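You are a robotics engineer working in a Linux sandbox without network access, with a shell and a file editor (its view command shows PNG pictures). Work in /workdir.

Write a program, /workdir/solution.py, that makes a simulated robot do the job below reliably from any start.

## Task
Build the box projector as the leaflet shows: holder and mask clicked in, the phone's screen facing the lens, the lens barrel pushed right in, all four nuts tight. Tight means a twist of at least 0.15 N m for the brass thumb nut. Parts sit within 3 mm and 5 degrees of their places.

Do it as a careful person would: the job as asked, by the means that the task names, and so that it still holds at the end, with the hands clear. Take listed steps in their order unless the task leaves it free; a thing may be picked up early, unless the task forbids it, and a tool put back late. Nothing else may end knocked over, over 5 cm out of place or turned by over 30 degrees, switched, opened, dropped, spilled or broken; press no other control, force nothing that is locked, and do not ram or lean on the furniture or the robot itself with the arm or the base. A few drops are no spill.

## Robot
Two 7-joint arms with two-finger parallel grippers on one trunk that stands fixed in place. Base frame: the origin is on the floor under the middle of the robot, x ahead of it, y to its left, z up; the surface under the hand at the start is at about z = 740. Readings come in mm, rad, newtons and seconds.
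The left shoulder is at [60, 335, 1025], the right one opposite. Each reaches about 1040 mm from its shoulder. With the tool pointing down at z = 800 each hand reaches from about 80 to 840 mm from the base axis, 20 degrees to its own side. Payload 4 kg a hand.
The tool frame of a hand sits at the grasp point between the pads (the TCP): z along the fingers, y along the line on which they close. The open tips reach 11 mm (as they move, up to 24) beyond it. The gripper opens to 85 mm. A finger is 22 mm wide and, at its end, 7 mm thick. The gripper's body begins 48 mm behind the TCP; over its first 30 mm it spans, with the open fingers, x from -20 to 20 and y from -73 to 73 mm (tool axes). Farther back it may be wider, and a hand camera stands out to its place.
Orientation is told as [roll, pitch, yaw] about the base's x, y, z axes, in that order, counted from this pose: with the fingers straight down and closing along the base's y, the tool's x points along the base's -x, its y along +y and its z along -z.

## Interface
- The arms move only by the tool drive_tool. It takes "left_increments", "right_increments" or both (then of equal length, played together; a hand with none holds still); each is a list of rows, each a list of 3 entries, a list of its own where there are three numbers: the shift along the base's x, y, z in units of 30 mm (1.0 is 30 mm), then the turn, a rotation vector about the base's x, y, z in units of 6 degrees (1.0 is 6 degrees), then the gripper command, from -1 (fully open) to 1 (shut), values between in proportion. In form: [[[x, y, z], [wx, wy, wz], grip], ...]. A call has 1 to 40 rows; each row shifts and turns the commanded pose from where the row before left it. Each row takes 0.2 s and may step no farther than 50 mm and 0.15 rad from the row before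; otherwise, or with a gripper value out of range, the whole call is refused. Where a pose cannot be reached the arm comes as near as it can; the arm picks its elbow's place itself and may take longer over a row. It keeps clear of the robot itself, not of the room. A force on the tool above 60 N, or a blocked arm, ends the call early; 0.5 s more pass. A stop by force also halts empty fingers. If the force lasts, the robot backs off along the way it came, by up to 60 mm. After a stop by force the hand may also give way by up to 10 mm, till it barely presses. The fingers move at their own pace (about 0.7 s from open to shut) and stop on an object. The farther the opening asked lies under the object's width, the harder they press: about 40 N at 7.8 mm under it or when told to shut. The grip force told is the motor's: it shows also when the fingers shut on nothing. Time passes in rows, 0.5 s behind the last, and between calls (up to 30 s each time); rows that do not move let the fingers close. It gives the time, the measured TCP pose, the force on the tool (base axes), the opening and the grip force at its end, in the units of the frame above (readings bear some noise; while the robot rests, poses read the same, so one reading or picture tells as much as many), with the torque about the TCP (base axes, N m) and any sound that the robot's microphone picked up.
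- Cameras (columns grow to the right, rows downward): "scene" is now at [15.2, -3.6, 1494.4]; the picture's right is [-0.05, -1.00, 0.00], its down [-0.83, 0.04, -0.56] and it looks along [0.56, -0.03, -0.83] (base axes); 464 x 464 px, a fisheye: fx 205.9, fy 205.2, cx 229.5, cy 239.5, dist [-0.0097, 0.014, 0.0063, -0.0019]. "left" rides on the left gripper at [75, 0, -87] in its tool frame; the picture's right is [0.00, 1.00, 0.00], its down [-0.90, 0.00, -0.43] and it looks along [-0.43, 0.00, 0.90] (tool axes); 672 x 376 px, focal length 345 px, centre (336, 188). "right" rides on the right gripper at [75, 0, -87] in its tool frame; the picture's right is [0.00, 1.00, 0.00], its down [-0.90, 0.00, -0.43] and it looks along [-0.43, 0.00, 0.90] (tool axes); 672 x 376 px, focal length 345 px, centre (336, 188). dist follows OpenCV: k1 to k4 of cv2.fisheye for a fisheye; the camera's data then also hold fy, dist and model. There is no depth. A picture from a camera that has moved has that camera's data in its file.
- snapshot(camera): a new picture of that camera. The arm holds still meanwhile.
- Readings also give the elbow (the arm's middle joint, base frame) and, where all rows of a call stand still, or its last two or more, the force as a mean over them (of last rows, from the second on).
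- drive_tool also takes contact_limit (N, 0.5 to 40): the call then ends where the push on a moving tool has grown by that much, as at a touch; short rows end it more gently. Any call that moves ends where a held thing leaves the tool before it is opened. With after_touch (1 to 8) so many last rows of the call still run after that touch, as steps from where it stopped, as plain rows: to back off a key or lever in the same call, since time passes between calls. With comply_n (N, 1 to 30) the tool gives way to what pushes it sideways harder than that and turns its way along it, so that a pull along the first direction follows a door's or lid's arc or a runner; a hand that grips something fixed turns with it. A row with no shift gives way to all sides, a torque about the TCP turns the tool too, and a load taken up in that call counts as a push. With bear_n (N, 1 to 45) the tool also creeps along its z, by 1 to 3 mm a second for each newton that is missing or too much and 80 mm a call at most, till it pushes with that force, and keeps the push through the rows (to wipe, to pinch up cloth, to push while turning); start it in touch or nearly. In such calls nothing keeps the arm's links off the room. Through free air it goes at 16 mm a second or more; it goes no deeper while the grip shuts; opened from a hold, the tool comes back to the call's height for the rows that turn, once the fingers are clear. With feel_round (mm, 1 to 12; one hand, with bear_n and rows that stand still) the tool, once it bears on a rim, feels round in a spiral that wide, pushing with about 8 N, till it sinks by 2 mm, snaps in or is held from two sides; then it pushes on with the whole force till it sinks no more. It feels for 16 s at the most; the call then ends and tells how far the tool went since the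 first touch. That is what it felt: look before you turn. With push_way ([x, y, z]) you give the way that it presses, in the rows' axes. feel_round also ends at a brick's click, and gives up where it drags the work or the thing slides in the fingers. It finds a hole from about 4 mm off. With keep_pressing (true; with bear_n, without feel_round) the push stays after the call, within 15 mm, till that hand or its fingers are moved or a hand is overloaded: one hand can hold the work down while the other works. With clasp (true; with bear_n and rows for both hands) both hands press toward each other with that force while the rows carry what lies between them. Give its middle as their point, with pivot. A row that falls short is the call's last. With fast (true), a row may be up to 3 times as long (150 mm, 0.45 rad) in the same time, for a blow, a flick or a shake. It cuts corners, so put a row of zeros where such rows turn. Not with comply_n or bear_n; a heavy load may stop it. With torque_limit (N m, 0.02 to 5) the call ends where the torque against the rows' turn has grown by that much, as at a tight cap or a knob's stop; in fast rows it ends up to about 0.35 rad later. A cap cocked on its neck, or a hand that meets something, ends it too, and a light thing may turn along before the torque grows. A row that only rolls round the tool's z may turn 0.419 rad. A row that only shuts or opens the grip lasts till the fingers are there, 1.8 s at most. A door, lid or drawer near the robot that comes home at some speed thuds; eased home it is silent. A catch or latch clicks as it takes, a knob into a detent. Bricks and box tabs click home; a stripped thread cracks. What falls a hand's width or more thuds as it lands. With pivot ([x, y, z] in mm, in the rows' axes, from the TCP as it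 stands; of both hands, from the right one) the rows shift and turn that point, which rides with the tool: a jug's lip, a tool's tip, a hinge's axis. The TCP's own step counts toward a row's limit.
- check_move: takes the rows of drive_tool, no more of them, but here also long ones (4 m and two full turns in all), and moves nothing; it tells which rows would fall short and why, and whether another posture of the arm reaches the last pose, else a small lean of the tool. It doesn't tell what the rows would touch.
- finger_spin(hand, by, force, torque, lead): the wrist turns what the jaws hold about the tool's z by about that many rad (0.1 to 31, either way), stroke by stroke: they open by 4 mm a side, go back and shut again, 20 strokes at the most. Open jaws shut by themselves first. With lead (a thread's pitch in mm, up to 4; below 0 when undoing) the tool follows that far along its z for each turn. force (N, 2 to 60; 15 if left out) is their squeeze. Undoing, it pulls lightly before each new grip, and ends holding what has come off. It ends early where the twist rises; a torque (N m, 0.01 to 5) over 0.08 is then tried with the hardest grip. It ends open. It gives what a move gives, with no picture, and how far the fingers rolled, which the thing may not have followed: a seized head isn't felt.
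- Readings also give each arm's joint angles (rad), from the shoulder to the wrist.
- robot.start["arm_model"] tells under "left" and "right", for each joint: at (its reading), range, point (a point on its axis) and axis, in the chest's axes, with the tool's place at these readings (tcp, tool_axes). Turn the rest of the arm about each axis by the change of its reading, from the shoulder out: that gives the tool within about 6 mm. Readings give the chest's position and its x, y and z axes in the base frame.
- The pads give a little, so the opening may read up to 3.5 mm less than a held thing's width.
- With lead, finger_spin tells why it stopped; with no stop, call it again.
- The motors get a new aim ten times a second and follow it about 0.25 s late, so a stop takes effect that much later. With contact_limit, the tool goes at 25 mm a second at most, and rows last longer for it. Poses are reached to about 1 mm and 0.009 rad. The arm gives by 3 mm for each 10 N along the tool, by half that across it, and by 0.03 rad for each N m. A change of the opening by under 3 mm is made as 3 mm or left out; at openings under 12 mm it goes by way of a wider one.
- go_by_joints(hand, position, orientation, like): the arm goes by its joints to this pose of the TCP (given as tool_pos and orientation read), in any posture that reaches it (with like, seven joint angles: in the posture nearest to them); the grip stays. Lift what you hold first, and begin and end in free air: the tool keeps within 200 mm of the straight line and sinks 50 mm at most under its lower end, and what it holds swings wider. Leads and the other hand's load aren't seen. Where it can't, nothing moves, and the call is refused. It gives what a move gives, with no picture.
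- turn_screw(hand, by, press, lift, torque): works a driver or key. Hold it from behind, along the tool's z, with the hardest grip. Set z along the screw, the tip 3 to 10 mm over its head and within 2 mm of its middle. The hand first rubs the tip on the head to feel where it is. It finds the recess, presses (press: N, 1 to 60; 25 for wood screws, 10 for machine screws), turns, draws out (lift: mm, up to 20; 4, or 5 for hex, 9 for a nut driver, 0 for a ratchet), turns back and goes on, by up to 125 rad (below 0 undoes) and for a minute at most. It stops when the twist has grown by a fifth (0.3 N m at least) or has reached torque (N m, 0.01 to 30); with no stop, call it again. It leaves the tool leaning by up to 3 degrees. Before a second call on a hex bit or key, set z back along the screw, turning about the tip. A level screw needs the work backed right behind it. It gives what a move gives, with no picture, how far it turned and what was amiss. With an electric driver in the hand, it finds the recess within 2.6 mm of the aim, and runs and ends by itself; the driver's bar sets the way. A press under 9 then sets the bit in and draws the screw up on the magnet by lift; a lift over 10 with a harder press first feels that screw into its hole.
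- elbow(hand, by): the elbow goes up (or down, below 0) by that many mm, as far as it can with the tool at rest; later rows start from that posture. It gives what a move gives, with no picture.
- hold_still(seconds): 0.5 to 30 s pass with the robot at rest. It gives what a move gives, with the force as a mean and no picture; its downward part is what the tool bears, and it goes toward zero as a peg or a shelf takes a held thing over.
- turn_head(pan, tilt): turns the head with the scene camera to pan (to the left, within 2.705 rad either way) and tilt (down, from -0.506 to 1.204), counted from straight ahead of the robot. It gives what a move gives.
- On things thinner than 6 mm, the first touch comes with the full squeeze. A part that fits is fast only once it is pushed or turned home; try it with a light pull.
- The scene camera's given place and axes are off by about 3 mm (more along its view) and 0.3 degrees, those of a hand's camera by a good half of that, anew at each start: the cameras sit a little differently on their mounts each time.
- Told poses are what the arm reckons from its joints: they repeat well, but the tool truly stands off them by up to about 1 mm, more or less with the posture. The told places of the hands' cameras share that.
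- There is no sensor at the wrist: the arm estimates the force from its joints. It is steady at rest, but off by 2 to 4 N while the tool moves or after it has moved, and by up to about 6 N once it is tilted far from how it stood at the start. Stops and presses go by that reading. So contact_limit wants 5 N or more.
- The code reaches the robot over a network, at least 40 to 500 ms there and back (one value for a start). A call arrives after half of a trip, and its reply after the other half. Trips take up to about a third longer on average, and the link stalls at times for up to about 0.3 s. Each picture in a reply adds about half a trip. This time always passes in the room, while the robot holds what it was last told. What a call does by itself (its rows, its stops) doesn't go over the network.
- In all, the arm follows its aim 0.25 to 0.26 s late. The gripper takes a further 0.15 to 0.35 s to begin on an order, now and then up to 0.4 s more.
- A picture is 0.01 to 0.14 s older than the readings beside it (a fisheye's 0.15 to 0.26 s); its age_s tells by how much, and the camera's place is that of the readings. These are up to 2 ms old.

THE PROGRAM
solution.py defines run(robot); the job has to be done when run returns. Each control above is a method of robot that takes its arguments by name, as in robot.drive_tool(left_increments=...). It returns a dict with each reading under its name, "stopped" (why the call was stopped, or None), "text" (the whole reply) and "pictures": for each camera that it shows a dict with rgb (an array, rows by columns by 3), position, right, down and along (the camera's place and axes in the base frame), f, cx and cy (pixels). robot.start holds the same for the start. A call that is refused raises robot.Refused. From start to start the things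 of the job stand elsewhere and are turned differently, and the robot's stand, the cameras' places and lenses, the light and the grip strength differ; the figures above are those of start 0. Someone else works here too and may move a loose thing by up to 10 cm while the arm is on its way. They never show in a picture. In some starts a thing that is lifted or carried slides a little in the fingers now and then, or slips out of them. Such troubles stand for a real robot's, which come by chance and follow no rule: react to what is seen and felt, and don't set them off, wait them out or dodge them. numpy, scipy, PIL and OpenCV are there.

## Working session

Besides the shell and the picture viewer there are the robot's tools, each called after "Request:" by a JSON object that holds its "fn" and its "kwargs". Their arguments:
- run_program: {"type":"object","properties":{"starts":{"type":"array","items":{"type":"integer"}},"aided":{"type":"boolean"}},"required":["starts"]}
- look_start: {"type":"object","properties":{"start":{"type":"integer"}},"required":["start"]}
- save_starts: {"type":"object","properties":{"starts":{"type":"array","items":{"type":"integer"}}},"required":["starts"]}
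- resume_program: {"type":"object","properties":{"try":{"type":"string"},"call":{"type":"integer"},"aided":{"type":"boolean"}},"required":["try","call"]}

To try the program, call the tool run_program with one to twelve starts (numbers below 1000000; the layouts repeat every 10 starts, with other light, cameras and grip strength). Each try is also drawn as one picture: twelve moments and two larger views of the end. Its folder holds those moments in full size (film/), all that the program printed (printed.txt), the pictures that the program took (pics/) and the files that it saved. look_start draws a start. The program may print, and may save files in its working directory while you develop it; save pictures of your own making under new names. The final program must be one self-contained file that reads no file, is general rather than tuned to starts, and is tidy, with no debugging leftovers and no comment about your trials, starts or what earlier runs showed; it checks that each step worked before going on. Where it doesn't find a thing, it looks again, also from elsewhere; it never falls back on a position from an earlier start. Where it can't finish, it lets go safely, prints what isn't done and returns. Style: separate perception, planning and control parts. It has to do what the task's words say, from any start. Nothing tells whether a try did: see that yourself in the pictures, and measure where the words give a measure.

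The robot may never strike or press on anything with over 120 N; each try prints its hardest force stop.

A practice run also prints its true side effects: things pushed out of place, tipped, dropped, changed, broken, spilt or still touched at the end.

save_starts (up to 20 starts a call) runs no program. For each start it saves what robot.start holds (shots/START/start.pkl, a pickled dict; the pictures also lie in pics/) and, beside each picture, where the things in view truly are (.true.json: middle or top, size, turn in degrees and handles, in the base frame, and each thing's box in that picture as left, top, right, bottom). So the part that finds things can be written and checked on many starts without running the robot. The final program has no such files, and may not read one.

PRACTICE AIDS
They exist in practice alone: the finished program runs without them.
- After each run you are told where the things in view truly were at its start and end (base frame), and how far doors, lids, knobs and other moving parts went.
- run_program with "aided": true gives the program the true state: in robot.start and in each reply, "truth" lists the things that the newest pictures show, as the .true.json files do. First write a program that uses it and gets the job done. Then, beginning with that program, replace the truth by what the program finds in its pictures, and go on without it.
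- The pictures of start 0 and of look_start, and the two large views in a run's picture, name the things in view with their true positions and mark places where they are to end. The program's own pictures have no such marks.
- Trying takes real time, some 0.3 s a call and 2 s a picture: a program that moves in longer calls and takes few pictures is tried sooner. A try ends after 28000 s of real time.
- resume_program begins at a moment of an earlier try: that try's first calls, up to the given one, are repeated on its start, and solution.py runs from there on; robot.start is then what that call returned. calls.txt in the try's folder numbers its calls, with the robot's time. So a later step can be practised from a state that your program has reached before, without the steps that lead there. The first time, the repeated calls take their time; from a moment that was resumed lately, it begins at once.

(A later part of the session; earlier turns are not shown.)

```bash
cd /workdir; cat dev/s6_job.py
```

```text
@dataclass(eq=False)
class Part:
    """pushes: how often it has been put into its seat."""
    kind: Kind
    pose: np.ndarray
    seated: bool = False
    pushes: int = 0

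    @property
    def solid(self):
        return Solid(self.kind.shape.boxes, self.pose)


class Workplace:
    """The two arms, what they know of the table, and how they look it over.
    lost: parts as they were last known; refuted: those of them that a close look did not show."""

    BASE_HEIGHT = 761.0
    AREA = box((-595, 595), (-365, 215), 0)

    def __init__(self, robot):
        self.link = Link(robot)
        self.arms = self.left, self.right = [Arm(self.link, side) for side in ("left", "right")]
        self.base = Solid(BASE.boxes, np.eye(4))
        self.fixtures = [self.base, *fixtures()]
        self.parts, self.lost, self.refuted = [], [], []
        self.random = np.random.default_rng(0)

    def other(self, arm):
        return self.right if arm is self.left else self.left

    def arm_with(self, joints):
        return self.left if joints is self.left.joints else self.right

    def solids(self, without=None, give=0.0):
        """All that is known to be on the table. give: how far loose parts may be brushed aside."""
        parts = [part for part in self.parts if part is not without]
        return self.fixtures + [Solid(part.kind.shape.boxes + give * (not part.seated) * np.array([[1], [-1]]), part.pose) for part in parts]

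    def lose(self, part):
        if part in self.parts:
            self.parts.remove(part)
            self.lost.append(part)

    def travel(self, arm, poses, load=(), without=None):
        """Through free air, high enough to pass over things that are not known yet."""
        unknown = Solid([box(3000, 3000, (TABLE_TOP, 75))], np.eye(4))
        arm.travel(poses, [arm.hand, *load], [*self.solids(without), unknown], self.other(arm))

    def rise(self, arm):
        """Takes an empty hand out to free air."""
        if arm.hand.corners(arm.tool)[:, 2].min() < SAFE_HEIGHT - 5:
            other = self.other(arm)
            way = empty_way(arm.joints, arm.tool, round(arm.opening), [*self.solids(), Solid(other.hand.boxes, other.tool)])[1]
            if not way:
                clear = shifted(arm.tool, -30 * arm.tool[:3, 2])
                way = [arm.tool, clear, shifted(clear, max(SAFE_HEIGHT - arm.hand.corners(clear)[:, 2].min(), 0) * Z)]
            arm.drive(way[1:], 12)

    def park(self, arm):
        """Takes the hand out to its own side, open."""
        aside = inverse(arm.joints.frame) @ pose_of((380, 560 if arm is self.left else -560, 1060), tool_axes(180, 0))
        if apart(arm.tool, aside)[0] > 10:
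            self.rise(arm)
            arm.open_wide()
            self.travel(arm, [aside])

    def make_room(self, arm):
        """Gets the arm ready to go anywhere. If it is in the other one's way, it is parked first."""
        self.rise(arm)
        try:
            self.park(self.other(arm))
        except Trouble:
            self.park(arm)
            self.park(self.other(arm))

    def shove(self, part):
        """Pushes a part out of a place where no grasp fits it."""
        plan = plan_shove([arm.joints for arm in self.arms], part.solid, self.solids(part))
        note("SHOVE", part.kind.name, plan and [pose[:3, 3] for pose in plan[1]])  #DEV
        if plan is not None:
            arm, poses = self.arm_with(plan[0]), plan[1]
            self.make_room(arm)
            arm.jaws(0)
            self.travel(arm, poses)
            for pose in poses[1:]:
                if not arm.feel(pose, 15):
                    break
            arm.feel(shifted(arm.tool, (poses[1] - poses[2])[:3, 3]), 15)

    def watch(self, arm, carry, part):
        """Brings the free hand's camera to bear on the seat."""
        other = self.other(arm)
        for pose in lookouts(other.joints, arm.joints, carry, self.solids(part))[:6]:
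            try:
                note("watch", pose[:3, 3], heading_of(pose[:3, 0]))  #DEV
                return self.travel(other, [pose])
            except Trouble:
                continue

    def tour(self, arm, poses):
        """Views from those of the poses that the arm can get to."""
        self.make_room(arm)
        arm.open_wide()
        views = []
        for pose in poses:
            try:
                self.travel(arm, [pose])
            except Trouble as trouble:
                note("view skipped", pose[:3, 3], trouble)  #DEV
                continue
            views.append(arm.look())
        return views

    def base_sightings(self):
        for arm in self.arms:
            yield arm.look()
        for arm, x, y in ((self.left, 560, 100), (self.left, 420, 250), (self.right, 560, -150), (self.right, 420, -300)):
            self.park(self.other(arm))
            self.travel(arm, [viewpoint((x, y, self.BASE_HEIGHT), 430, 180, 0)])
            yield arm.look()

    def get_bearings(self):
        """Finds the base plate, and measures each arm and its camera against it. Returns the views taken."""
        sightings = (find_base(view, self.BASE_HEIGHT) for view in self.base_sightings())
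        base = next((pose for pose in sightings if pose is not None), None)
        if base is None:
            raise Trouble("the base plate is not found")
        for arm in self.arms:
            arm.joints.frame = pose_of(base[:3, 3], turn(Z, heading_of(base[:3, 0])))
        taken = []
        for arm, flank in ((self.left, 0), (self.right, 180)):
            stations = ((300, 270, 0), (280, flank, 25), (290, 90, 45), (260, 90, 15), (300, 270, 15))
            views = self.tour(arm, [viewpoint(np.zeros(3), *station) for station in stations])
            arm.mount, plate = calibrate(views)
            note("calibrated", arm.side, difference(arm.mount, arm.told_mount), difference(plate, np.eye(4)))  #DEV
            arm.joints.frame = arm.joints.frame @ plate
            for view in views:
                view.mount, view.tool = arm.mount, inverse(plate) @ view.tool
            arm.wood = wood_colour(views)
            for view in views:
                view.wood = arm.wood
            taken += views
        return taken

    def anchor(self, arm, view, screens):
        """Takes the arm's small errors in this posture, and any shift of the base plate, out of its frame."""
        screens = [solid for solid in screens if solid is not self.base]
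        fit = refine(BASE, np.eye(4), [view], (1.5, 1.5, 0.7, 0.05, 0.05, 0.2), screens, spans=(5, 3, 2, 2))
        note("  anchor", arm.side, difference(fit.pose, np.eye(4)), "q %.2f" % fit.quality, fit.count)  #DEV
        if fit.quality > 0.5 and fit.count > 20:
            view.tool = inverse(fit.pose) @ view.tool
            arm.joints.frame = arm.joints.frame @ fit.pose

    def look_at_box(self, arm, part, hold=None):
        """Views of a part at the box from the working hand and from the waiting one, and what may hide it."""
        other = self.other(arm)
        views = [arm.look(), other.look()]
        if hold is not None:
            part.pose = arm.tool @ inverse(hold)
        screens = self.solids(part)
        self.anchor(arm, views[0], [*screens, part.solid])
        self.anchor(other, views[1], [*screens, part.solid, Solid(arm.hand.boxes, arm.tool)])
        views[1].blocked.append(Solid(arm.hand.boxes, arm.tool))
        return views, screens

    def missing(self, kind):
        return kind.count - sum(part.kind is kind for part in self.parts)

    def rounds(self, near):
        """Ever wider rounds of views, each with the area to be searched."""
        def overhead(arm, places):
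            return self.tour(arm, [viewpoint((x, y, 0), 350, 90, 25) for x, y in places])

        if near is not None:
            x, y = np.clip(near[:2], (-400, -200), (400, 60))
            arm = self.left if x < 0 else self.right
            views = overhead(arm, [(x - 90, y - 70), (x + 90, y - 70), (x + 90, y + 30), (x - 90, y + 30)])
            views += self.tour(arm, [viewpoint((x, y, 0), 320, 270, 0)])
            yield views, box(around(x, 480), (y - 240, min(y + 240, self.AREA[1, 1])), 0)
        views = overhead(self.right, [(150, 100), (350, 100), (350, -100), (150, -130)])
        views += overhead(self.left, [(-120, 90), (-260, 60), (-400, 90), (-420, -130), (-270, -170), (-120, -130)])
        yield views, self.AREA
        views = overhead(self.left, [(0, -40), (0, -240), (-250, -260), (-500, -220), (-520, 0), (-330, -30)])
        views += overhead(self.right, [(250, -250), (480, -220), (500, 20), (250, 0)])
        yield views, self.AREA

    def check_racks(self, views):
        """Takes in those of the missing parts that stand in their racks."""
        free = [(kind, rack) for kind in KINDS for rack in kind.racks
                if self.missing(kind) and all(apart(part.pose, rack)[0] > 10 for part in self.parts)]
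        for kind, rack in free:
            screens = self.solids() + [Solid(other.shape.boxes, pose) for other, pose in free if pose is not rack]
            fits = [keep_level(kind, pose, views, screens) for pose in (rack, turned(rack, turn(Z, 180)))]
            fit = max(fits, key=lambda fit: fit.quality + 0.1 * (fit is fits[0]))
            note("rack", kind.name, [round(f.quality, 2) for f in fits], fit.count, difference(fit.pose, rack))  #DEV
            if fit.quality > 0.6 and self.missing(kind):
                self.parts.append(Part(kind, fit.pose))

    def look_for(self, kind, views, area):
        """Takes in the missing parts of a kind. What a close look has refuted twice is passed over."""
        phantoms = [part for part in self.refuted if sum(apart(part.pose, other.pose)[0] < 10 for other in self.refuted) > 1]
        things = [part.solid for part in self.parts + phantoms]
        hints = [part.pose for part in self.lost if part.kind is kind][-2:]
        poses = detect(kind, self.missing(kind), views, self.fixtures, things, area, hints, self.random)
        self.parts += [Part(kind, pose) for pose in poses]

    def take_inventory(self, views, area):
        """Strikes out loose parts that are no longer where they were, and looks for the missing ones."""
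        for part in [part for part in self.parts if not part.seated]:
            fit = find_again(part.kind, part.pose, views, self.solids(part))
            if fit.count > 150 and fit.quality < 0.3:
                note("gone", part.kind.name, part.pose[:3, 3], fit.quality, fit.count)  #DEV
                self.lose(part)
        self.check_racks(views)
        for kind in KINDS:
            if self.missing(kind):
                self.look_for(kind, views, area)

    def survey(self, kinds, near=None, views=()):
        """Looks for the missing parts of these kinds, first near a place if one is given."""
        views = list(views)
        for more, area in self.rounds(near):
            views += more
            self.take_inventory(views, area)
            if not any(map(self.missing, kinds)):
                return
        self.refuted.clear()


class Handling:
    """One part in one hand, from the grasp to the release."""

    TORQUE = 0.25
    TRIALS = np.array([(0, 0), (0, 0), (1.3, 0), (-1.3, 0), (0, 1.3), (0, -1.3), (1.5, 1.5), (-1.5, -1.5), (1.5, -1.5), (-1.5, 1.5)])

    def __init__(self, workplace, part, carry):
        self.workplace, self.part, self.kind = workplace, part, part.kind
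        self.arm = workplace.arm_with(carry.arm)
        self.carry = carry
        self.grasp, self.pick, self.place, self.seat = carry.grasp, carry.pick, carry.place, carry.seat
        self.hold = carry.grasp.hold
        self.held = self.handed_over = self.sighted = False

    @property
    def pose(self):
        return self.arm.tool @ inverse(self.hold)

    @property
    def height(self):
        """How far the part is from home, along the way in."""
        return (self.pose - self.place.pose)[:3, 3] @ self.seat.way

    def tool_at(self, height, offset=(0, 0)):
        way = self.seat.way
        return shifted(self.place.pose, height * way + offset[0] * np.cross(Y, way) + offset[1] * Y) @ self.hold

    def check_grip(self):
        if not self.arm.holds(self.grasp.width):
            raise Gone(f"the {self.kind.name} is not in the fingers")

    def shut(self):
        """A plate that is held by its edges gets half the squeeze."""
        self.arm.jaws(self.grasp.width - 4.5 if self.grasp.edgewise else 0)

    def take(self):
        """Looks at the part twice on the way down, unless the box hides it, and grasps it."""
        workplace, arm, part, pick = self.workplace, self.arm, self.part, self.pick
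        workplace.make_room(arm)
        arm.jaws(pick.opening)
        workplace.travel(arm, pick.empty[::-1] + pick.laden[1:])
        tool, clear, _ = pick.empty
        planned, correction, views = part.pose, np.eye(4), []
        for share in (1.0, 0.4):
            if not arm.drive([correction @ shifted(tool, share * (clear - tool)[:3, 3])], 12, contact_limit=10):
                raise Trouble(f"the hand met something over the {self.kind.name}")
            views.append(arm.look())
            fit = find_again(self.kind, part.pose, views, workplace.solids(part))
            note("approach", self.kind.name, difference(fit.pose, planned), "q %.2f" % fit.quality, fit.count, truth_error(self.kind, fit.pose, arm))  #DEV
            if fit.count <= 40:
                continue
            if fit.quality < (0.22 if self.kind.racked(fit.pose) else 0.4):
                workplace.lose(part)
                workplace.refuted.append(part)
                raise Trouble(f"the {self.kind.name} is no longer in its place")
            part.pose = self.kind.nearest_alike(fit.pose, planned)
            correction = part.pose @ inverse(planned)
            if max(apart(part.pose, planned)) > 8:
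                if fit.quality < 0.62:
                    workplace.lose(part)
                raise Gone(f"the {self.kind.name} lies otherwise than it seemed")
        arm.aim = arm.told
        if not arm.feel(correction @ shifted(tool, 2.5 * self.grasp.edgewise * tool[:3, 2])):
            raise Trouble(f"the hand met something at the {self.kind.name}")
        self.shut()
        self.held = True
        self.check_grip()
        self.hold = inverse(correction @ pick.pose) @ arm.tool

    def take_over(self, giver):
        """Grasps the part while the other hand holds it out."""
        arm = self.arm
        arm.jaws(self.pick.opening)
        self.workplace.travel(arm, self.pick.empty[::-1])
        giver.sight()
        tool = self.part.pose @ self.hold
        if arm.feel(shifted(tool, -70 * tool[:3, 2])) and arm.feel(tool):
            self.shut()
        if not arm.holds(self.grasp.width):
            arm.jaws(self.pick.opening)
            arm.drive([shifted(arm.tool, -70 * tool[:3, 2])], 12)
            raise Trouble(f"the {self.kind.name} could not be handed over")
        self.held = self.handed_over = True
        self.hold = inverse(self.part.pose) @ arm.tool
< truncated lines 317-322 >
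...lf.seat.pose, self.pose))
        return True

    def lift(self):
        correction = self.arm.tool @ inverse(self.pick.laden[0])
        if not self.arm.drive([correction @ self.pick.laden[1]], 8, contact_limit=20):
            raise Trouble(f"the {self.kind.name} does not come free")
        self.arm.drive([correction @ self.pick.laden[2]])
        self.check_grip()

    def bring(self):
        """Carries the part to the free air over its seat."""
        load = [Solid(self.kind.shape.boxes, inverse(self.hold))]
        self.workplace.travel(self.arm, self.place.laden[::-1] + self.place.empty[1:], load, self.part)
        self.part.pose = self.pose
        self.check_grip()

    def sight(self):
        """Measures how the part sits in the hand."""
        self.check_grip()
        self.hold = between_pads(self.hold, self.grasp.hold)
        views, screens = self.workplace.look_at_box(self.arm, self.part, self.hold)
        fit = find_in_hand(self.kind, self.pose, self.arm.tool, views, screens)
        note("sight", self.kind.name, "slid", difference(fit.pose, self.pose), "off", difference(fit.pose, self.place.pose), "q %.2f" % fit.quality, fit.count, truth_error(self.kind, fit.pose, self.arm))  #DEV
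        if not self.sighted:
            self.check_way_round(fit, views, screens)
        if fit.quality < 0.35:
            raise Trouble(f"the {self.kind.name} is not seen in the hand")
        self.part.pose, self.hold, self.sighted = fit.pose, inverse(fit.pose) @ self.arm.tool, True

    def check_way_round(self, fit, views, screens):
        fingers = Solid(finger_boxes(round(self.grasp.width)), self.arm.tool)
        pose = other_way_round(self.kind, self.pose, fit, fingers, views, screens)
        if pose is not None:
            flip = inverse(self.pose) @ pose
            self.hold, self.pick.pose = inverse(flip) @ self.hold, self.pick.pose @ flip
            raise Gone(f"the {self.kind.name} is another way round than it seemed")

    def in_line(self):
        change = difference(self.pose, self.place.pose)
        return np.linalg.norm(np.cross(change[:3], self.seat.way)) < 3.2 and np.linalg.norm(change[3:]) < 3

    def line_up(self, offset):
        """Brings the part just over the mouth of its seat."""
        for _ in range(4):
            self.sight()
            shift, angle = apart(self.arm.tool, self.tool_at(self.seat.depth + 5, offset))
            self.arm.aim = self.arm.told
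            if shift < 3 and angle < 1:
                break
            self.arm.feel(self.tool_at(self.seat.depth + 5, offset), 10)
        in_hand = inverse(self.hold)
        if self.seat.thread and (abs(in_hand[0, 3]) > 2.2 or abs(in_hand[0, 2]) > 0.1):
            raise Gone("the nut sits askew in the fingers")
        self.arm.move(self.tool_at(self.seat.depth + 2, offset), step=5)

    def slide(self, height, offset, limit, step):
        self.arm.feel(self.tool_at(height, offset), limit, step)
        note("  slide to", height, "at", difference(self.pose, self.place.pose), "F", self.arm.read("contact_force"))  #DEV
        self.check_grip()
        return self.height < height + 2.2

    def enter(self, offset):
        """Slides the part in for as long as it should go freely."""
        seat = self.seat
        if seat.depth - seat.snap - seat.thread < 5:
            return True
        if not self.slide(seat.depth - 5, offset, 10, 1.5):
            return False
        if seat.depth < 20:
            return True
        self.sight()
        return self.in_line() and self.height < seat.depth - 2 and self.slide(7, offset, 10, 5)

    def push_home(self, offset):
        """Pushes with the seat's force, and again harder if the part stands proud or has not clicked."""
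        seat, link = self.seat, self.workplace.link
        for force, slack in ((seat.force, 1.6), (1.3 * seat.force, 2.0)):
            self.slide(seat.thread - 3 - 0.6 * force, offset, force, 1.5)
            if seat.pocket and self.height < 7:
                self.arm.feel_round(-seat.way, force)
                note("  felt round", difference(self.pose, self.place.pose))  #DEV
            if seat.snap and link.clicked:
                return True
            self.sight()
            if not self.in_line() or self.height > seat.depth - 1 + seat.thread:
                break
            if not seat.snap and self.height < seat.thread + (1.3 if seat.pocket else slack):
                return True
        return False

    def draw_out(self, clearance):
        if not self.arm.feel(shifted(self.arm.tool, max(self.seat.depth + clearance - self.height, 4) * self.seat.way), 15):
            raise Trouble(f"the {self.kind.name} is stuck")

    def insert(self):
        """Puts the part in; if it does not go, draws it out and tries a little to one side."""
        if self.seat.thread and self.height < self.seat.thread + 1.5:
            return
        for trial, offset in enumerate(self.TRIALS):
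            if trial > 0 or self.height > self.seat.depth + 4:
                self.line_up(offset)
            if (self.height < self.seat.depth - 5 or self.enter(offset)) and self.push_home(offset):
                return
            note("RETRY")  #DEV
            self.draw_out(7)
        raise Trouble(f"the {self.kind.name} does not go in")

    def set_down(self):
        self.arm.feel(self.tool_at(10), 10)
        self.arm.feel(self.tool_at(-8), 6, 1.5)
        self.check_grip()
        if self.height > 4:
            raise Trouble(f"the {self.kind.name} met something on its way down")

    def tighten(self):
        """Spins a nut until it is seen to be down and has withstood the torque twice."""
        arm, proofs = self.arm, 0
        self.held = False
        for _ in range(9):
            if dev_ladder(self): return  #DEV
            tight = arm.spin(self.TORQUE)
            views, screens = self.workplace.look_at_box(arm, self.part)
            fit = locate(self.kind.shape, self.part.pose, views, (1, 1, 3, 0.5, 0.5, 0.1), screens, reach=4)
            change = difference(fit.pose, self.place.pose)
            note("spun", tight, change, "q %.2f" % fit.quality, "tool", arm.tool[:3, 3], truth_error(self.kind, fit.pose, arm))  #DEV
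            if fit.quality < 0.35 or np.linalg.norm(change[:2]) > 3.5:
                self.workplace.lose(self.part)
                raise Gone("the nut is off its rod")
            self.part.pose = shifted(self.place.pose, np.clip(change[2], 0, self.seat.thread) * Z)
            proofs += tight and change[2] < 2
            if proofs == 2:
                return
            upright = tool_axes(heading_of(-arm.tool[:3, 0]), 0)
            arm.aim = arm.told
            arm.move(pose_of((self.part.pose @ self.grasp.hold)[:3, 3] - Z, upright), step=5)
        if proofs == 0:
            raise Trouble("the nut does not get tight")

    def release(self):
        """Opens, and draws the hand back to where it can see the part."""
        arm = self.arm
        if self.held:
            self.part.pose = self.pose
            arm.jaws(self.place.opening)
            self.held = False
        tool, clear, _ = self.place.empty
        arm.move(shifted(arm.tool, (clear - tool)[:3, 3]), step=12)

    def is_home(self):
        """Whether the part is seen in its seat. Each further push home makes up for some doubt in the pictures."""
        views, screens = self.workplace.look_at_box(self.arm, self.part)
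        fit = find_seated(self.kind, self.place.pose, views, screens)
        shift, angle = apart(fit.pose, self.place.pose)
        note("HOME", self.kind.name, difference(fit.pose, self.place.pose), "q %.2f" % fit.quality, fit.count, truth_error(self.kind, self.place.pose, self.arm))  #DEV
        doubt = min(self.part.pushes, 2)
        home = fit.quality > 0.4 - 0.07 * doubt and shift < 2.0 + 0.5 * doubt and angle < 3.5 + 0.75 * doubt
        home = home or bool(DEV.get('aided') and self.seat.thread)  #DEV
        self.part.pose = self.place.pose if home else fit.pose
        self.part.pushes += 1
        return home

    def put_back(self):
        """After a trouble: returns a part that is still in the hand to where it was taken from."""
        arm, seat = self.arm, self.seat
        if apart(self.pose, self.pick.pose)[0] > 10:
            if seat is not None and seat.height_of(self.pose) < seat.depth + 10:
                self.draw_out(14)
            lowest = apply(self.pose, self.kind.shape.corners)[:, 2].min()
            arm.feel(shifted(arm.tool, max(SAFE_HEIGHT - lowest, 0) * Z), 20)
            self.place, self.seat = self.pick, Seat(self.kind, self.pick.pose)
            self.workplace.park(self.workplace.other(arm))
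            self.bring()
            self.set_down()
        self.place = self.pick
        self.release()

    def let_go(self):
        """Opens the hand; a part that is still in it is first lowered onto what lies below."""
        arm = self.arm
        if arm.holds(self.grasp.width):
            arm.feel(shifted(arm.tool, (TABLE_TOP - self.pose[2, 3]) * Z), 6, 3)
        self.part.pose, self.held = self.pose, False
        arm.jaws(min(max(self.pick.opening, arm.opening + 8), FULL_OPENING))
        self.workplace.lose(self.part)


class Builder:
    """Goes through the leaflet, and deals with what goes wrong."""

    ATTEMPTS = 12

    def __init__(self, robot):
        self.workplace = Workplace(robot)
        self.left_to_do = list(LEAFLET)
        self.handling = None

    def choose(self, seat):
        """A loose part for the seat (one that is in its way comes first), and the first carry on its way there. If there
        is none, the parts are looked for anew; those found twice in the same place are first pushed out of it."""
        workplace = self.workplace
        arms = [arm.joints for arm in workplace.arms]
        dev_choose(workplace, seat)  #DEV
        loose = [part for part in workplace.parts if part.kind is seat.kind and not part.seated]
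        room = Solid(seat.kind.shape.boxes, seat.pose)
        loose = [part for part in loose if room.gap(part.solid, np.eye(4)[None]) < 0] or loose
        for give, plan in itertools.product((0, 5), (best_carry, plan_regrasp, plan_handover, plan_clearing)):
            options = [(part, plan(arms, part.pose, seat, workplace.solids(part, give))) for part in loose]
            options = [option for option in options if option[1] is not None]
            if options:
                return min(options, key=lambda option: option[1].cost)
        for arm in arms:
            arm.shunned.clear()
        for part in loose:
            if any(earlier.kind is part.kind and apart(earlier.pose, part.pose)[0] < 10 for earlier in workplace.lost):
                with contextlib.suppress(Trouble):
                    workplace.shove(part)
            workplace.lose(part)
        raise Trouble(f"no way to bring a {seat.kind.name} to its place" if loose else f"no {seat.kind.name} is found")

    def fetch(self, part, carry, seat):
        """Takes the part, hands it over if need be, and brings it over the place where it is to be left."""
        first = self.handling = Handling(self.workplace, part, carry)
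        note("CARRY", seat.kind.name, first.arm.side, part.pose[:3, 3], "->", first.place.pose[:3, 3], "cost %.1f" % carry.cost, carry.grasp.width, "onward" if carry.onward else "")  #DEV
        first.take()
        if carry.seat is seat and first.stays_in_seat():
            return
        first.lift()
        dev_drop(self, "lift")  #DEV
        first.bring()
        dev_drop(self, "hover")  #DEV
        if carry.onward is not None:
            second = Handling(self.workplace, part, carry.onward)
            second.take_over(first)
            self.handling = second
            first.release()
            self.workplace.park(first.arm)
            second.bring()

    def leave(self, seat):
        """Puts the fetched part into its seat, or down at a stop on the way there. True if it is home."""
        handling, part = self.handling, self.handling.part
        if handling.seat is not seat:
            handling.set_down()
            handling.release()
            part.pose = laid_flat(part.kind.shape, part.pose)
            return False
        self.workplace.watch(handling.arm, handling.carry, part)
        if seat.way @ Z < 0.5 and seat.height_of(handling.pose) > seat.depth:
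            handling.arm.feel(handling.place.laden[1], 10)
        handling.insert()
        if seat.thread:
            handling.tighten()
        handling.release()
        part.seated = handling.is_home()
        return part.seated

    def recover(self, trouble):
        """Frees the hand safely."""
        handling, arm = self.handling, self.handling.arm
        arm.wait()
        arm.aim = arm.told
        holding = handling.held and arm.holds(handling.grasp.width)
        if not isinstance(trouble, Gone) and holding == handling.held:
            arm.joints.shunned.append((handling.place if holding else handling.pick).empty[0])
        if holding and not handling.handed_over:
            with contextlib.suppress(Trouble):
                handling.put_back()
        if handling.held:
            handling.let_go()
        self.workplace.rise(arm)
        if not isinstance(trouble, Gone):
            with contextlib.suppress(Trouble):
                self.workplace.park(arm)

    def fill(self, seat):
        near, self.workplace.link.clicked = None, False
        for _ in range(self.ATTEMPTS):
            self.handling = None
            try:
                if self.workplace.missing(seat.kind):
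                    self.workplace.survey([seat.kind], near)
                self.fetch(*self.choose(seat), seat)
                if self.leave(seat):
                    return
            except Trouble as trouble:
                note("TROUBLE", trouble)  #DEV
                print(f"Trying again: {trouble}.")
                near = self.handling and self.handling.part.pose[:3, 3]
                if self.handling:
                    self.recover(trouble)
        raise Trouble(f"the {seat.kind.name} could not be fitted")

    def build(self):
        self.workplace.survey(KINDS, views=self.workplace.get_bearings())
        while self.left_to_do:
            self.fill(self.left_to_do[0])
            self.left_to_do.pop(0)

    def clear_hands(self):
        for arm in self.workplace.arms:
            try:
                self.workplace.make_room(self.workplace.other(arm))
            except Trouble as trouble:
                print(f"The {arm.side} hand stays where it is: {trouble}.")


def run(robot):
    dev_start(robot)  #DEV
    builder = Builder(robot)
    try:
        builder.build()
        print("The projector is built.")
    except Trouble as trouble:
        print(f"Stopped: {trouble}. Not done: {', '.join(seat.kind.name for seat in builder.left_to_do)}.")
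    builder.clear_hands()
    note("END real", time.time() - DEV["t0"])  #DEV
```

```bash
cd /workdir; sed -n 310,326p dev/s6_job.py; cat dev/s5_control.py; grep -n "class Seat" -A45 dev/s2_kit.py
```

```text
            self.shut()
        if not arm.holds(self.grasp.width):
            arm.jaws(self.pick.opening)
            arm.drive([shifted(arm.tool, -70 * tool[:3, 2])], 12)
            raise Trouble(f"the {self.kind.name} could not be handed over")
        self.held = self.handed_over = True
        self.hold = inverse(self.part.pose) @ arm.tool

    def stays_in_seat(self):
        """Whether the part was grasped in its seat. If so, it is pushed home from there."""
        if not self.seat.holds(self.pose):
            return False
        self.place = self.carry.place = dataclasses.replace(self.pick, pose=self.kind.nearest_alike(self.seat.pose, self.pose))
        return True

    def lift(self):
        correction = self.arm.tool @ inverse(self.pick.laden[0])


# ======================================================================================
# Control
# ======================================================================================

class Link:
    """The robot's calls and its latest readings. clicked: a tab was heard to click home, and not to pop out since."""

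    def __init__(self, robot):
        self.robot = robot
        self.readings = robot.start
        self.clicked = False

    def call(self, name, **arguments):
        try:
            reply = getattr(self.robot, name)(**arguments)
        except self.robot.Refused as refusal:
            raise Trouble(f"{name} was refused: {refusal}") from None
        if "left_tool_pos" in reply:
            self.readings = reply
        for sound in re.findall(r"snap|click|pop", " ".join(re.findall(r"heard:.*", reply["text"]))):
            self.clicked = sound != "pop"
        log_call(name, arguments, reply)  #DEV
        return reply


class Arm:
    """One arm, moved in the frame of the base plate."""

    def __init__(self, link, side):
        self.link, self.side = link, side
        start = link.readings
        chest = pose_of(start["chest position"], np.transpose(start["chest axes"]))
        self.joints = Kinematics(start["arm_model"][side], chest, self.told)
        self.joints.side = side  #DEV
        self.mount = pose_of(CAMERA_AT, self.told[:3, :3].T @ camera_axes(start["pictures"][side]))
        self.told_mount = self.mount  #DEV
        self.wood = USUAL_WOOD
        self.at_rest = True
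        self.take_stock()

    def take_stock(self):
        """Further moves count from where the hand and its fingers are."""
        self.aim = self.told
        self.grip = 1.0 if self.read("grasp_force") > 5 else 1 - 2 * min(self.opening / FULL_OPENING, 1)

    def read(self, name):
        return self.link.readings[f"{self.side}_{name}"]

    @property
    def told(self):
        return pose_of(self.read("tool_pos"), Rotation.from_euler("xyz", self.read("orientation")).as_matrix() @ TOOL_DOWN)

    @property
    def tool(self):
        return inverse(self.joints.frame) @ self.told

    @property
    def angles(self):
        return np.array(self.read("joint angles"))

    @property
    def opening(self):
        return self.read("opening")

    @property
    def hand(self):
        return hand_solid(round(self.opening))

    def holds(self, width):
        return max(width - 4.5, width / 2) < self.opening < width + 3

    def look(self):
        if not self.at_rest:
            self.wait()
        picture = self.link.call("snapshot", camera=self.side)["pictures"][self.side]
        view = View(picture, self.tool, self.mount, self.opening, self.wood)
        log_view(self, view)  #DEV
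        return view

    def drive(self, poses, step=25.0, angle=5.0, rest=0, **options):
        """Goes through the poses on straight lines, then rests for some rows. False if it was stopped."""
        aims = list(along([self.aim, *(self.joints.frame @ pose for pose in poses)], step, angle))
        aims += aims[-1:] * rest
        changes = [difference(b, a) for a, b in zip(aims, aims[1:])]
        rows = [[(change[:3] / 30).tolist(), (change[3:] / 6).tolist(), float(self.grip)] for change in changes]
        self.at_rest = False
        for first in range(0, len(rows), 40):
            reply = self.link.call("drive_tool", **{f"{self.side}_increments": rows[first:first + 40]}, **options)
            if reply["stopped"] or "out of reach" in reply["text"]:
                self.aim = self.told
                return False
        self.aim = aims[-1]
        return True

    def move(self, *poses, step=25.0, rest=0):
        if not self.drive(poses, step, rest=rest) and apart(self.tool, poses[-1])[0] > 4:
            raise Trouble("the arm did not get there")

    def feel(self, pose, limit=8.0, step=5.0):
        """Goes to the pose unless it meets something on the way. True if it got there."""
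        return self.drive([pose], step, contact_limit=limit)

    def feel_round(self, way, force):
        """Presses along the way and feels round in a small spiral, until the load has sunk or is held."""
        self.drive([], rest=2, bear_n=force, feel_round=3, push_way=(self.joints.frame[:3, :3] @ way).tolist())
        self.aim = self.told

    def jaws(self, opening):
        self.grip = 1 - 2 * opening / FULL_OPENING
        self.drive([], rest=1)

    def open_wide(self):
        if self.opening < FULL_OPENING - 3:
            self.jaws(FULL_OPENING)

    def spin(self, torque):
        """Screws on with the fingers. True if the nut withstood the torque, or most of it."""
        self.at_rest = False
        reply = self.link.call("finger_spin", hand=self.side, by=31, force=15, torque=torque, lead=1.0)
        self.aim, self.grip = self.told, 1 - 2 * self.opening / FULL_OPENING
        reason = reply["stopped"] or ""
        slipped = re.search(r"too hard.* ([\d.]+) N m", reason)
        if reason and not slipped and "torque asked for" not in reason:
            raise Trouble(f"the nut cannot be turned: {reason}")
        return bool(reason) and (not slipped or float(slipped[1]) > 0.7 * torque)

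    def wait(self, seconds=0.9):
        self.link.call("hold_still", seconds=seconds)
        self.at_rest = True

    def go_by_joints(self, angles, pose=None, halvings=2):
        """Where the robot refuses the move, it is made in halves, and at last by rows along the same path."""
        pose = self.joints.forward(angles)[0] if pose is None else pose
        told = self.joints.frame @ pose
        orientation = Rotation.from_matrix(told[:3, :3] @ TOOL_DOWN).as_euler("xyz")
        self.at_rest = False
        try:
            reply = self.link.call("go_by_joints", hand=self.side, position=told[:3, 3].tolist(),
                                   orientation=orientation.tolist(), like=angles.tolist())
        except Trouble as trouble:
            note("REFUSED", trouble, self.angles, angles)  #DEV
            if halvings == 0:
                return self.move(*self.joints.forward(np.linspace(self.angles, angles, 8))[1:-1], pose)
            self.go_by_joints((self.angles + angles) / 2, None, halvings - 1)
            return self.go_by_joints(angles, pose, halvings - 1)
        self.aim = told
        if reply["stopped"] or apart(self.told, told)[0] > 4:
            self.aim = self.told
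            raise Trouble(f"the arm was stopped on its way: {reply['stopped']}")

    def travel(self, poses, solids, obstacles, other):
        """Goes through free air to the first of the poses, in a posture that suits them all."""
        strain, angles = self.joints.posture(np.array(poses))
        if strain == np.inf:
            raise Trouble("out of reach")
        obstacles = [*obstacles, Solid(other.hand.boxes, other.tool)]
        *stops, last = joint_route(self.joints, self.angles, angles[0], solids, obstacles, other.joints.skeleton(other.angles))
        for stop in stops:
            self.go_by_joints(stop)
        self.go_by_joints(last, poses[0])
217:class Seat:
218-    """A place for a part. It goes in against `way` over the last `depth` mm, and is pushed home with `force`.
219-    The last `snap` mm end in a click, the last `thread` mm are screwed, a `pocket` has to be felt for.
220-    tilt: how far the tool may lean meanwhile."""
221-    kind: Kind
222-    pose: np.ndarray
223-    depth: float = 0.0
224-    force: float = 0.0
225-    way: np.ndarray = field(default_factory=Z.copy)
226-    tilt: float = 80.0
227-    snap: float = 0.0
228-    thread: float = 0.0
229-    pocket: bool = False
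230-
231-    def height_of(self, pose):
232-        """How far a part is from home along the way in; infinite if it is off that way."""
233-        offset = (pose - self.pose)[:3, 3]
234-        return offset @ self.way if np.linalg.norm(np.cross(offset, self.way)) < 6 and offset @ self.way > -5 else np.inf
235-
236-    def holds(self, pose):
237-        """Whether a part is on its way in, the right way round."""
238-        return self.height_of(pose) < self.depth + self.thread / 2 and apart(self.kind.nearest_alike(self.pose, pose), pose)[1] < 12
239-
240-
241-CORNERS = [(98, 70), (-98, 70), (98, -70), (-98, -70)]
242-LEAFLET = [Seat(HOLDER, pose_of((-62, 0, 7.3)), 8, 24, tilt=31, snap=7),
243-           Seat(PHONE, pose_of((-62, 0, 35.5)), 17, 10),
244-           Seat(MASK, pose_of((12, 0, 32)), 8, 24, tilt=31, snap=1),
245-           *(Seat(POST, pose_of((x, y, 37)), 90, 10, tilt=31, pocket=True) for x, y in CORNERS),
246-           *(Seat(BLUE, pose_of((0, y, 38), turn(Z, 90)), 77, 10) for y in (70, -70)),
247-           Seat(LENS, pose_of((98, 0, 38)), 77, 10),
248-           Seat(RED, pose_of((-98, 0, 38)), 77, 10),
249-           Seat(BARREL, pose_of((95, 0, 38)), 34, 7, X),
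250-           Seat(LID, pose_of((0, 0, 89)), 10, 10, tilt=31),
251-           *(Seat(NUT, pose_of((x, y, 88)), 6, 6, tilt=1, thread=5) for x, y in CORNERS)]
252-
253-
254-def seat_holding(kind, pose):
255-    return next((seat for seat in LEAFLET if seat.kind is kind and seat.holds(pose)), None)
256-
257-
258-def freeing_steps(kind, pose):
259-    """The first moves that could take a part away from where it is, the best first."""
260-    seat = seat_holding(kind, pose)
261-    if seat is not None:
262-        return [(seat.depth + 14 - seat.height_of(pose)) * seat.way]
```

```bash
cd /workdir; cat runs/027_start244/printed.txt | head -50; ls runs/027_start244; sed -n 665,740p runs/027_start244/calls.txt | cut -c1-260
```

```text
Trying again: the nut cannot be turned: the grip shut on nothing.
Trying again: the nut lies otherwise than it seemed.
Trying again: the arm was stopped on its way: stopped (left hand): the held thing left the tool; the commanded pose is now the measured one.
Trying again: the nut sits askew in the fingers.
Trying again: the nut sits askew in the fingers.
Trying again: the nut sits askew in the fingers.
Trying again: the arm was stopped on its way: None.
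Trying again: the nut does not come free.
Trying again: the nut is no longer in its place.
Trying again: the hand met something over the nut.
Trying again: the nut sits askew in the fingers.
Trying again: the hand met something over the nut.
Stopped: the nut could not be fitted. Not done: nut, nut, nut.
calls.txt
film
film.png
pics
printed.txt
solution.py
665 1633.8 s finger_spin
666 1635.6 s hold_still
667 1635.9 s snapshot
668 1636.4 s snapshot
669 1638.0 s drive_tool
670 1697.7 s finger_spin
671 1699.4 s hold_still
672 1699.8 s snapshot
673 1700.4 s snapshot
674 1701.9 s drive_tool
675 1742.7 s finger_spin
676 1744.5 s hold_still
677 1744.8 s snapshot
678 1745.3 s snapshot
679 1746.8 s drive_tool
680 1819.2 s finger_spin
681 1820.9 s hold_still
682 1821.2 s snapshot
683 1821.7 s snapshot
684 1823.2 s drive_tool
685 1842.5 s finger_spin
686 1844.2 s hold_still
687 1845.9 s drive_tool
688 1847.9 s drive_tool
689 1852.0 s go_by_joints
690 1858.1 s go_by_joints
691 1859.5 s drive_tool
692 1863.4 s go_by_joints
693 1864.5 s drive_tool
694 1866.2 s hold_still
695 1866.5 s snapshot
696 1868.5 s hold_still
697 1870.4 s drive_tool
698 1877.8 s go_by_joints
699 1879.0 s drive_tool
700 1880.7 s hold_still
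701 1881.1 s snapshot
702 1884.0 s drive_tool
703 1885.8 s hold_still
704 1886.1 s snapshot
705 1888.3 s drive_tool
706 1890.5 s drive_tool
707 1892.3 s drive_tool
708 1894.1 s drive_tool
709 1896.8 s go_by_joints
710 1898.6 s hold_still
711 1901.0 s drive_tool
712 1902.7 s drive_tool
713 1911.1 s go_by_joints
714 1915.9 s go_by_joints
715 1917.6 s hold_still
716 1918.0 s snapshot
717 1921.2 s go_by_joints
718 1922.9 s hold_still
719 1923.3 s snapshot
720 1925.2 s go_by_joints
721 1926.9 s hold_still
722 1927.2 s snapshot
723 1929.8 s go_by_joints
724 1931.5 s hold_still
725 1931.9 s snapshot
726 1941.0 s go_by_joints
727 1942.8 s hold_still
728 1943.1 s snapshot
729 1948.7 s drive_tool
730 1957.9 s go_by_joints
731 1959.0 s drive_tool
732 1960.7 s hold_still
733 1961.1 s snapshot
734 1963.9 s drive_tool
735 1965.7 s hold_still
736 1966.0 s snapshot
737 1968.5 s drive_tool
738 1970.7 s drive_tool
739 1972.5 s drive_tool
740 1973.5 s drive_tool
```

```bash
cd /workdir; cat dev/pv.py; sed -n 600,668p runs/027_start244/calls.txt | awk '{printf "%s %s %s | ", $1,$2,$4} END {print ""}'; ls runs/027_start244/pics | sed -n '1,5p'; ls runs/027_start244/pics | grep -E '^(6[5-9]|7[0-7])[0-9].*png' | tr '\n' ' '
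```

```text
import cv2,glob,numpy as np,sys
run,a,b=sys.argv[1],int(sys.argv[2]),int(sys.argv[3]); side=sys.argv[4] if len(sys.argv)>4 else ''
fs=sorted(glob.glob(f'/workdir/runs/{run}/pics/*{side}.png'),key=lambda f:int(f.split('/')[-1].split('_')[0]))
fs=[f for f in fs if a<=int(f.split('/')[-1].split('_')[0])<=b]
ims=[]
for f in fs[:20]:
    im=cv2.imread(f); im=cv2.resize(im,(448,251)); cv2.putText(im,f.split('/')[-1][:-4],(5,20),0,.7,(0,255,255),2); ims.append(im)
while len(ims)%4: ims.append(np.zeros_like(ims[0]))
cv2.imwrite('/workdir/pics/v.png',np.vstack([np.hstack(ims[i:i+4]) for i in range(0,len(ims),4)]))
600 1299.7 snapshot | 601 1301.2 drive_tool | 602 1303.2 drive_tool | 603 1305.0 hold_still | 604 1305.3 snapshot | 605 1305.8 snapshot | 606 1370.3 finger_spin | 607 1372.1 hold_still | 608 1372.5 snapshot | 609 1373.1 snapshot | 610 1374.5 drive_tool | 611 1434.3 finger_spin | 612 1436.0 hold_still | 613 1436.4 snapshot | 614 1436.8 snapshot | 615 1438.5 drive_tool | 616 1479.5 finger_spin | 617 1481.3 hold_still | 618 1481.7 snapshot | 619 1482.1 snapshot | 620 1483.7 drive_tool | 621 1496.4 finger_spin | 622 1498.1 hold_still | 623 1498.4 snapshot | 624 1498.9 snapshot | 625 1501.4 drive_tool | 626 1503.1 hold_still | 627 1503.5 snapshot | 628 1504.0 snapshot | 629 1512.4 go_by_joints | 630 1513.8 drive_tool | 631 1518.3 go_by_joints | 632 1521.0 drive_tool | 633 1522.8 hold_still | 634 1523.2 snapshot | 635 1525.9 drive_tool | 636 1527.6 hold_still | 637 1527.9 snapshot | 638 1530.3 drive_tool | 639 1531.9 drive_tool | 640 1533.7 drive_tool | 641 1535.5 drive_tool | 642 1539.2 go_by_joints | 643 1544.8 go_by_joints | 644 1546.5 hold_still | 645 1546.8 snapshot | 646 1548.8 hold_still | 647 1549.1 snapshot | 648 1551.9 drive_tool | 649 1553.6 hold_still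 | 650 1553.9 snapshot | 651 1554.4 snapshot | 652 1556.0 drive_tool | 653 1557.7 hold_still | 654 1558.1 snapshot | 655 1558.7 snapshot | 656 1560.3 drive_tool | 657 1562.0 hold_still | 658 1562.4 snapshot | 659 1562.9 snapshot | 660 1564.5 drive_tool | 661 1567.0 drive_tool | 662 1568.7 hold_still | 663 1569.0 snapshot | 664 1569.5 snapshot | 665 1633.8 finger_spin | 666 1635.6 hold_still | 667 1635.9 snapshot | 668 1636.4 snapshot | 
000_left.json
000_left.png
000_right.json
000_right.png
000_scene.json
650_right.png 653_left.png 654_right.png 659_left.png 660_right.png 664_left.png 665_right.png 669_left.png 670_right.png 675_left.png 676_right.png 680_left.png 681_right.png 684_left.png 685_right.png 691_left.png 694_left.png 702_left.png 704_right.png 707_left.png 708_right.png 712_left.png 713_right.png 716_left.png 717_right.png 721_left.png 722_right.png 725_left.png 726_right.png 731_left.png 732_right.png 736_left.png 737_right.png 742_left.png 743_right.png 755_left.png 761_left.png 764_left.png 777_left.png 
```

```bash
cd /workdir; grep -n "NUT = " -B3 -A12 dev/s2_kit.py; grep -n "def nearest_alike" -A22 dev/s2_kit.py; grep -n "def find_again" -A25 dev/s3_perception.py; grep -n "def locate" -A30 dev/s3_perception.py
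```

```text
208-BARREL = Kind("lens barrel", barrel_shape(), spins(X, 30), [Grip(1, 57, (25, 0, 0), (7,)), Grip(1, 57, (17, 0, 0), (7,), 4), Grip(1, 50, (-12, 0, 0), (7,), 6)],
209-              racks=[in_rack(225, -49, 21)])
210-LID = Kind("lid", lid_shape(), END_FOR_END, [Grip(1, 18, (0, 0, 5), (7,))], rests=[np.eye(3)])
211:NUT = Kind("nut", nut_shape(), spins(Z, 15), [Grip(1, 24.5, (0, 0, 1), (4.5,)), Grip(1, 24.5, (0, 0, 1), (1,), 2)],
212-           4, rests=[np.eye(3), turn(X, 90)])
213-KINDS = [LID, HOLDER, PHONE, MASK, BLUE, LENS, RED, BARREL, NUT, POST]
214-
215-
216-@dataclass(eq=False)
217-class Seat:
218-    """A place for a part. It goes in against `way` over the last `depth` mm, and is pushed home with `force`.
219-    The last `snap` mm end in a click, the last `thread` mm are screwed, a `pocket` has to be felt for.
220-    tilt: how far the tool may lean meanwhile."""
221-    kind: Kind
222-    pose: np.ndarray
223-    depth: float = 0.0
165:    def nearest_alike(self, pose, reference):
166-        alike = self.alike(pose)
167-        return alike[(alike[:, :3, :3] * reference[:3, :3]).sum((1, 2)).argmax()]
168-
169-    def racked(self, pose):
170-        return any(apart(pose, rack)[0] < 6 and abs(pose[:3, 0] @ rack[:3, 0]) > 0.995 for rack in self.racks)
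171-
172-
173-def plate_grips(width, height, bite, offsets):
174-    return [Grip(0, width, (0, side * y, height), (bite,), (y / 25) ** 2) for y in offsets for side in (-1, 1)[:1 + (y > 0)]]
175-
176-
177-def edge_grips(width, bite, offsets, height=0):
178-    """For a plate that has fallen over."""
179-    return [Grip(2, width, (0, side * y, height), (bite + 5, bite), 8 + y / 25, True) for y in offsets for side in (-1, 1)[:1 + (y > 0)]]
180-
181-
182-def in_rack(x, y, z, yaw=-90):
183-    return pose_of((x, y, z), turn(Z, yaw))
184-
185-
186-def spins(axis, step, flips=(np.eye(3),)):
187-    return [turn(axis, angle) @ flip for flip in flips for angle in range(0, 360, step)]
327:def find_again(kind, pose, views, screens):
328-    """The best fit of a part that may lie a little beside its known pose."""
329-    fits = [keep_level(kind, pose, views, screens)]
330-    if fits[0].quality < 0.7 and not kind.racked(pose):
331-        swings = (0,) if apart(kind.nearest_alike(turned(pose, turn(Z, 30)), pose), pose)[1] < 10 else range(-3, 4)
332-        poses = [turned(pose, turn(Z, k * swing_step(kind.shape, pose[2, :3]))) for k in swings]
333-        fits += [keep_level(kind, start, views, screens) for start in search(kind.shape, poses, views, (X, Y), 12, screens)]
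334-    return max(fits, key=lambda fit: fit.quality + 0.05 * (fit is fits[0]))
335-
336-
337-def find_seated(kind, pose, views, screens):
338-    """The fit of a part that should sit at the pose. It is taken to do so unless its edges are clearly seen elsewhere."""
339-    firm = refine(kind.shape, pose, views, np.full(6, 0.4), screens, spans=(3, 2, 2))
340-    free = locate(kind.shape, pose, views, np.full(6, 2.0), screens, reach=6)
341-    moves = [0.0]
342-    for view in views:
343-        edges, pixels, normals = visible_edges(kind.shape, firm.pose, view, screens)
344-        moves += list(np.abs(((view.project(apply(free.pose, edges[:, :3])) - pixels) * normals).sum(1)))
345-    DEV["seated"] = (firm.quality, free.quality, np.percentile(moves, 85))  #DEV
346-    return free if free.quality > firm.quality + 0.12 and np.percentile(moves, 85) > 1.5 else firm
347-
348-
349-def between_pads(hold, planned):
350-    """The hold without those changes from the planned one that flat pads do not allow."""
351-    slip = difference(inverse(hold) @ planned, np.eye(4))
352-    return planned @ inverse(nudged(np.eye(4), slip * (1, 0, 1, 0, 1, 0)))
244:def locate(shape, pose, views, spread, screens=(), axes=np.eye(3), reach=12.0, swing=(0,)):
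245-    """Finds a shape near its pose: first shifted along the first two axes and swung about the third, then finely."""
246-    poses = [turned(pose, turn(axes[:, 2], angle)) for angle in swing]
247-    starts = [pose, *search(shape, poses, views, axes.T[:2], reach, screens)]
248-    fits = [refine(shape, start, views, spread, screens, axes, (3, 3, 2, 2)) for start in starts]
249-    return max(fits, key=lambda fit: fit.quality - min(0.012 * sum(apart(fit.pose, pose)), 0.1))
250-
251-
252-def colour_share(shape, pose, views, screens=()):
253-    """How much of the shape's painted surface that is in view has the right colour."""
254-    right = total = 0.0
255-    for view, (colour, patches) in itertools.product(views, shape.paint.items()):
256-        points = apply(pose, patches[:, :3])
257-        facing = (patches[:, 3:] @ pose[:3, :3].T * unit(view.eye - points)).sum(1)
258-        points, facing = points[facing > 0.1], facing[facing > 0.1]
259-        facing = facing * (view.shows(points, screens) & ~Solid(shape.boxes, pose).hides(points, view.eye))
260-        right += facing @ view.at(view.colours[colour], points)
261-        total += facing.sum()
262-    return (right + 1) / (total + 2)
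263-
264-
265-def wood_colour(views):
266-    """The colour of the bare base plate."""
267-    points = faces([box((-45, 0), 110, (-1, 0))])[:, :3]
268-    return np.median(np.vstack([view.at(view.rgb, points[view.shows(points)]) for view in views]), axis=0)
269-
270-
271-def find_base(view, height):
272-    """The pose of the base plate, whose top is at about that height, or None. It is known by its red arrow."""
273-    _, _, stats, centres = cv2.connectedComponentsWithStats(view.colours["red"].astype(np.uint8))
274-    best = Fit(None, 0.45, 0, None)
--
355:def locate_in_hand(shape, pose, tool, views, screens, reach, swing):
356-    step = min(math.degrees(3.0 / np.linalg.norm(shape.corners, axis=1).max()), 8)
357-    angles = np.arange(-math.ceil(swing / step), math.ceil(swing / step) + 1) * step
358-    return locate(shape, pose, views, (3, 3, 0.6, 0.3, 0.3, 3), screens, tool[:3, [2, 0, 1]], reach, angles)
359-
360-
361-def find_in_hand(kind, pose, tool, views, screens):
362-    """The fit of a held part, which may have slid and swung between the pads."""
363-    near = locate_in_hand(kind.shape, pose, tool, views, screens, 8, 4)
364-    far = near if near.quality > 0.66 else locate_in_hand(kind.shape, pose, tool, views, screens, 24, 40)
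365-    return far if far.quality > near.quality + 0.08 else near
366-
367-
368-def lookalikes(kind, pose):
369-    """The pose, and those in which the part would fill much the same room and show the same colours, but another way round."""
370-    middle, size = next(iter(kind.shape.paint.values()))[:, :3].mean(0), np.ptp(kind.shape.corners, axis=0)
371-    poses = [pose]
372-    for axes in Rotation.create_group("O").as_matrix():
373-        other = pose @ pose_of(middle - axes @ middle, axes)
374-        if np.allclose(np.abs(axes) @ size, size, rtol=0.25) and all(apart(kind.nearest_alike(other, known), known)[1] > 20 for known in poses):
375-            poses.append(other)
376-    return poses
377-
378-
379-def other_way_round(kind, pose, fit, fingers, views, screens):
380-    """The pose of a held part if the pictures clearly show it another way round than the fit has it; else None."""
381-    best = Fit(None, judged(kind, fit, views, screens).quality + 0.06, 0, None)
382-    for rival in lookalikes(kind, pose)[1:]:
383-        found = judged(kind, locate_in_hand(kind.shape, rival, fingers.pose, views, screens, 8, 0), views, screens)
384-        if found.quality > best.quality and fingers.gap(Solid(kind.shape.boxes, found.pose), np.eye(4)[None]) > -3:
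385-            best = found
```

```bash
cd /workdir; cat > dev/pz.py <<'E'
import cv2,glob,numpy as np,sys
run=sys.argv[1]; ids=sys.argv[2].split(',')
x0,y0,w,h=map(int,sys.argv[3].split(','))
ims=[]
for i in ids:
    f=glob.glob(f'/workdir/runs/{run}/pics/{i}_*.png')[0]
    im=cv2.imread(f)[y0:y0+h,x0:x0+w]; im=cv2.resize(im,(440,int(440*h/w)),interpolation=cv2.INTER_CUBIC); cv2.putText(im,f.split('/')[-1][:-4],(5,20),0,.7,(0,255,255),2); ims.append(im)
while len(ims)%4: ims.append(np.zeros_like(ims[0]))
cv2.imwrite('/workdir/pics/v.png',np.vstack([np.hstack(ims[i:i+4]) for i in range(0,len(ims),4)]))
E
python dev/pz.py 027_start244 712,716,721,725,731,736,742,755,761,764,777,680 226,110,220,220; cp pics/v.png pics/v1.png; python dev/pz.py 027_start244 713,717,722,726,732,737,743,681 186,60,300,260
```

```text
(no output)
```

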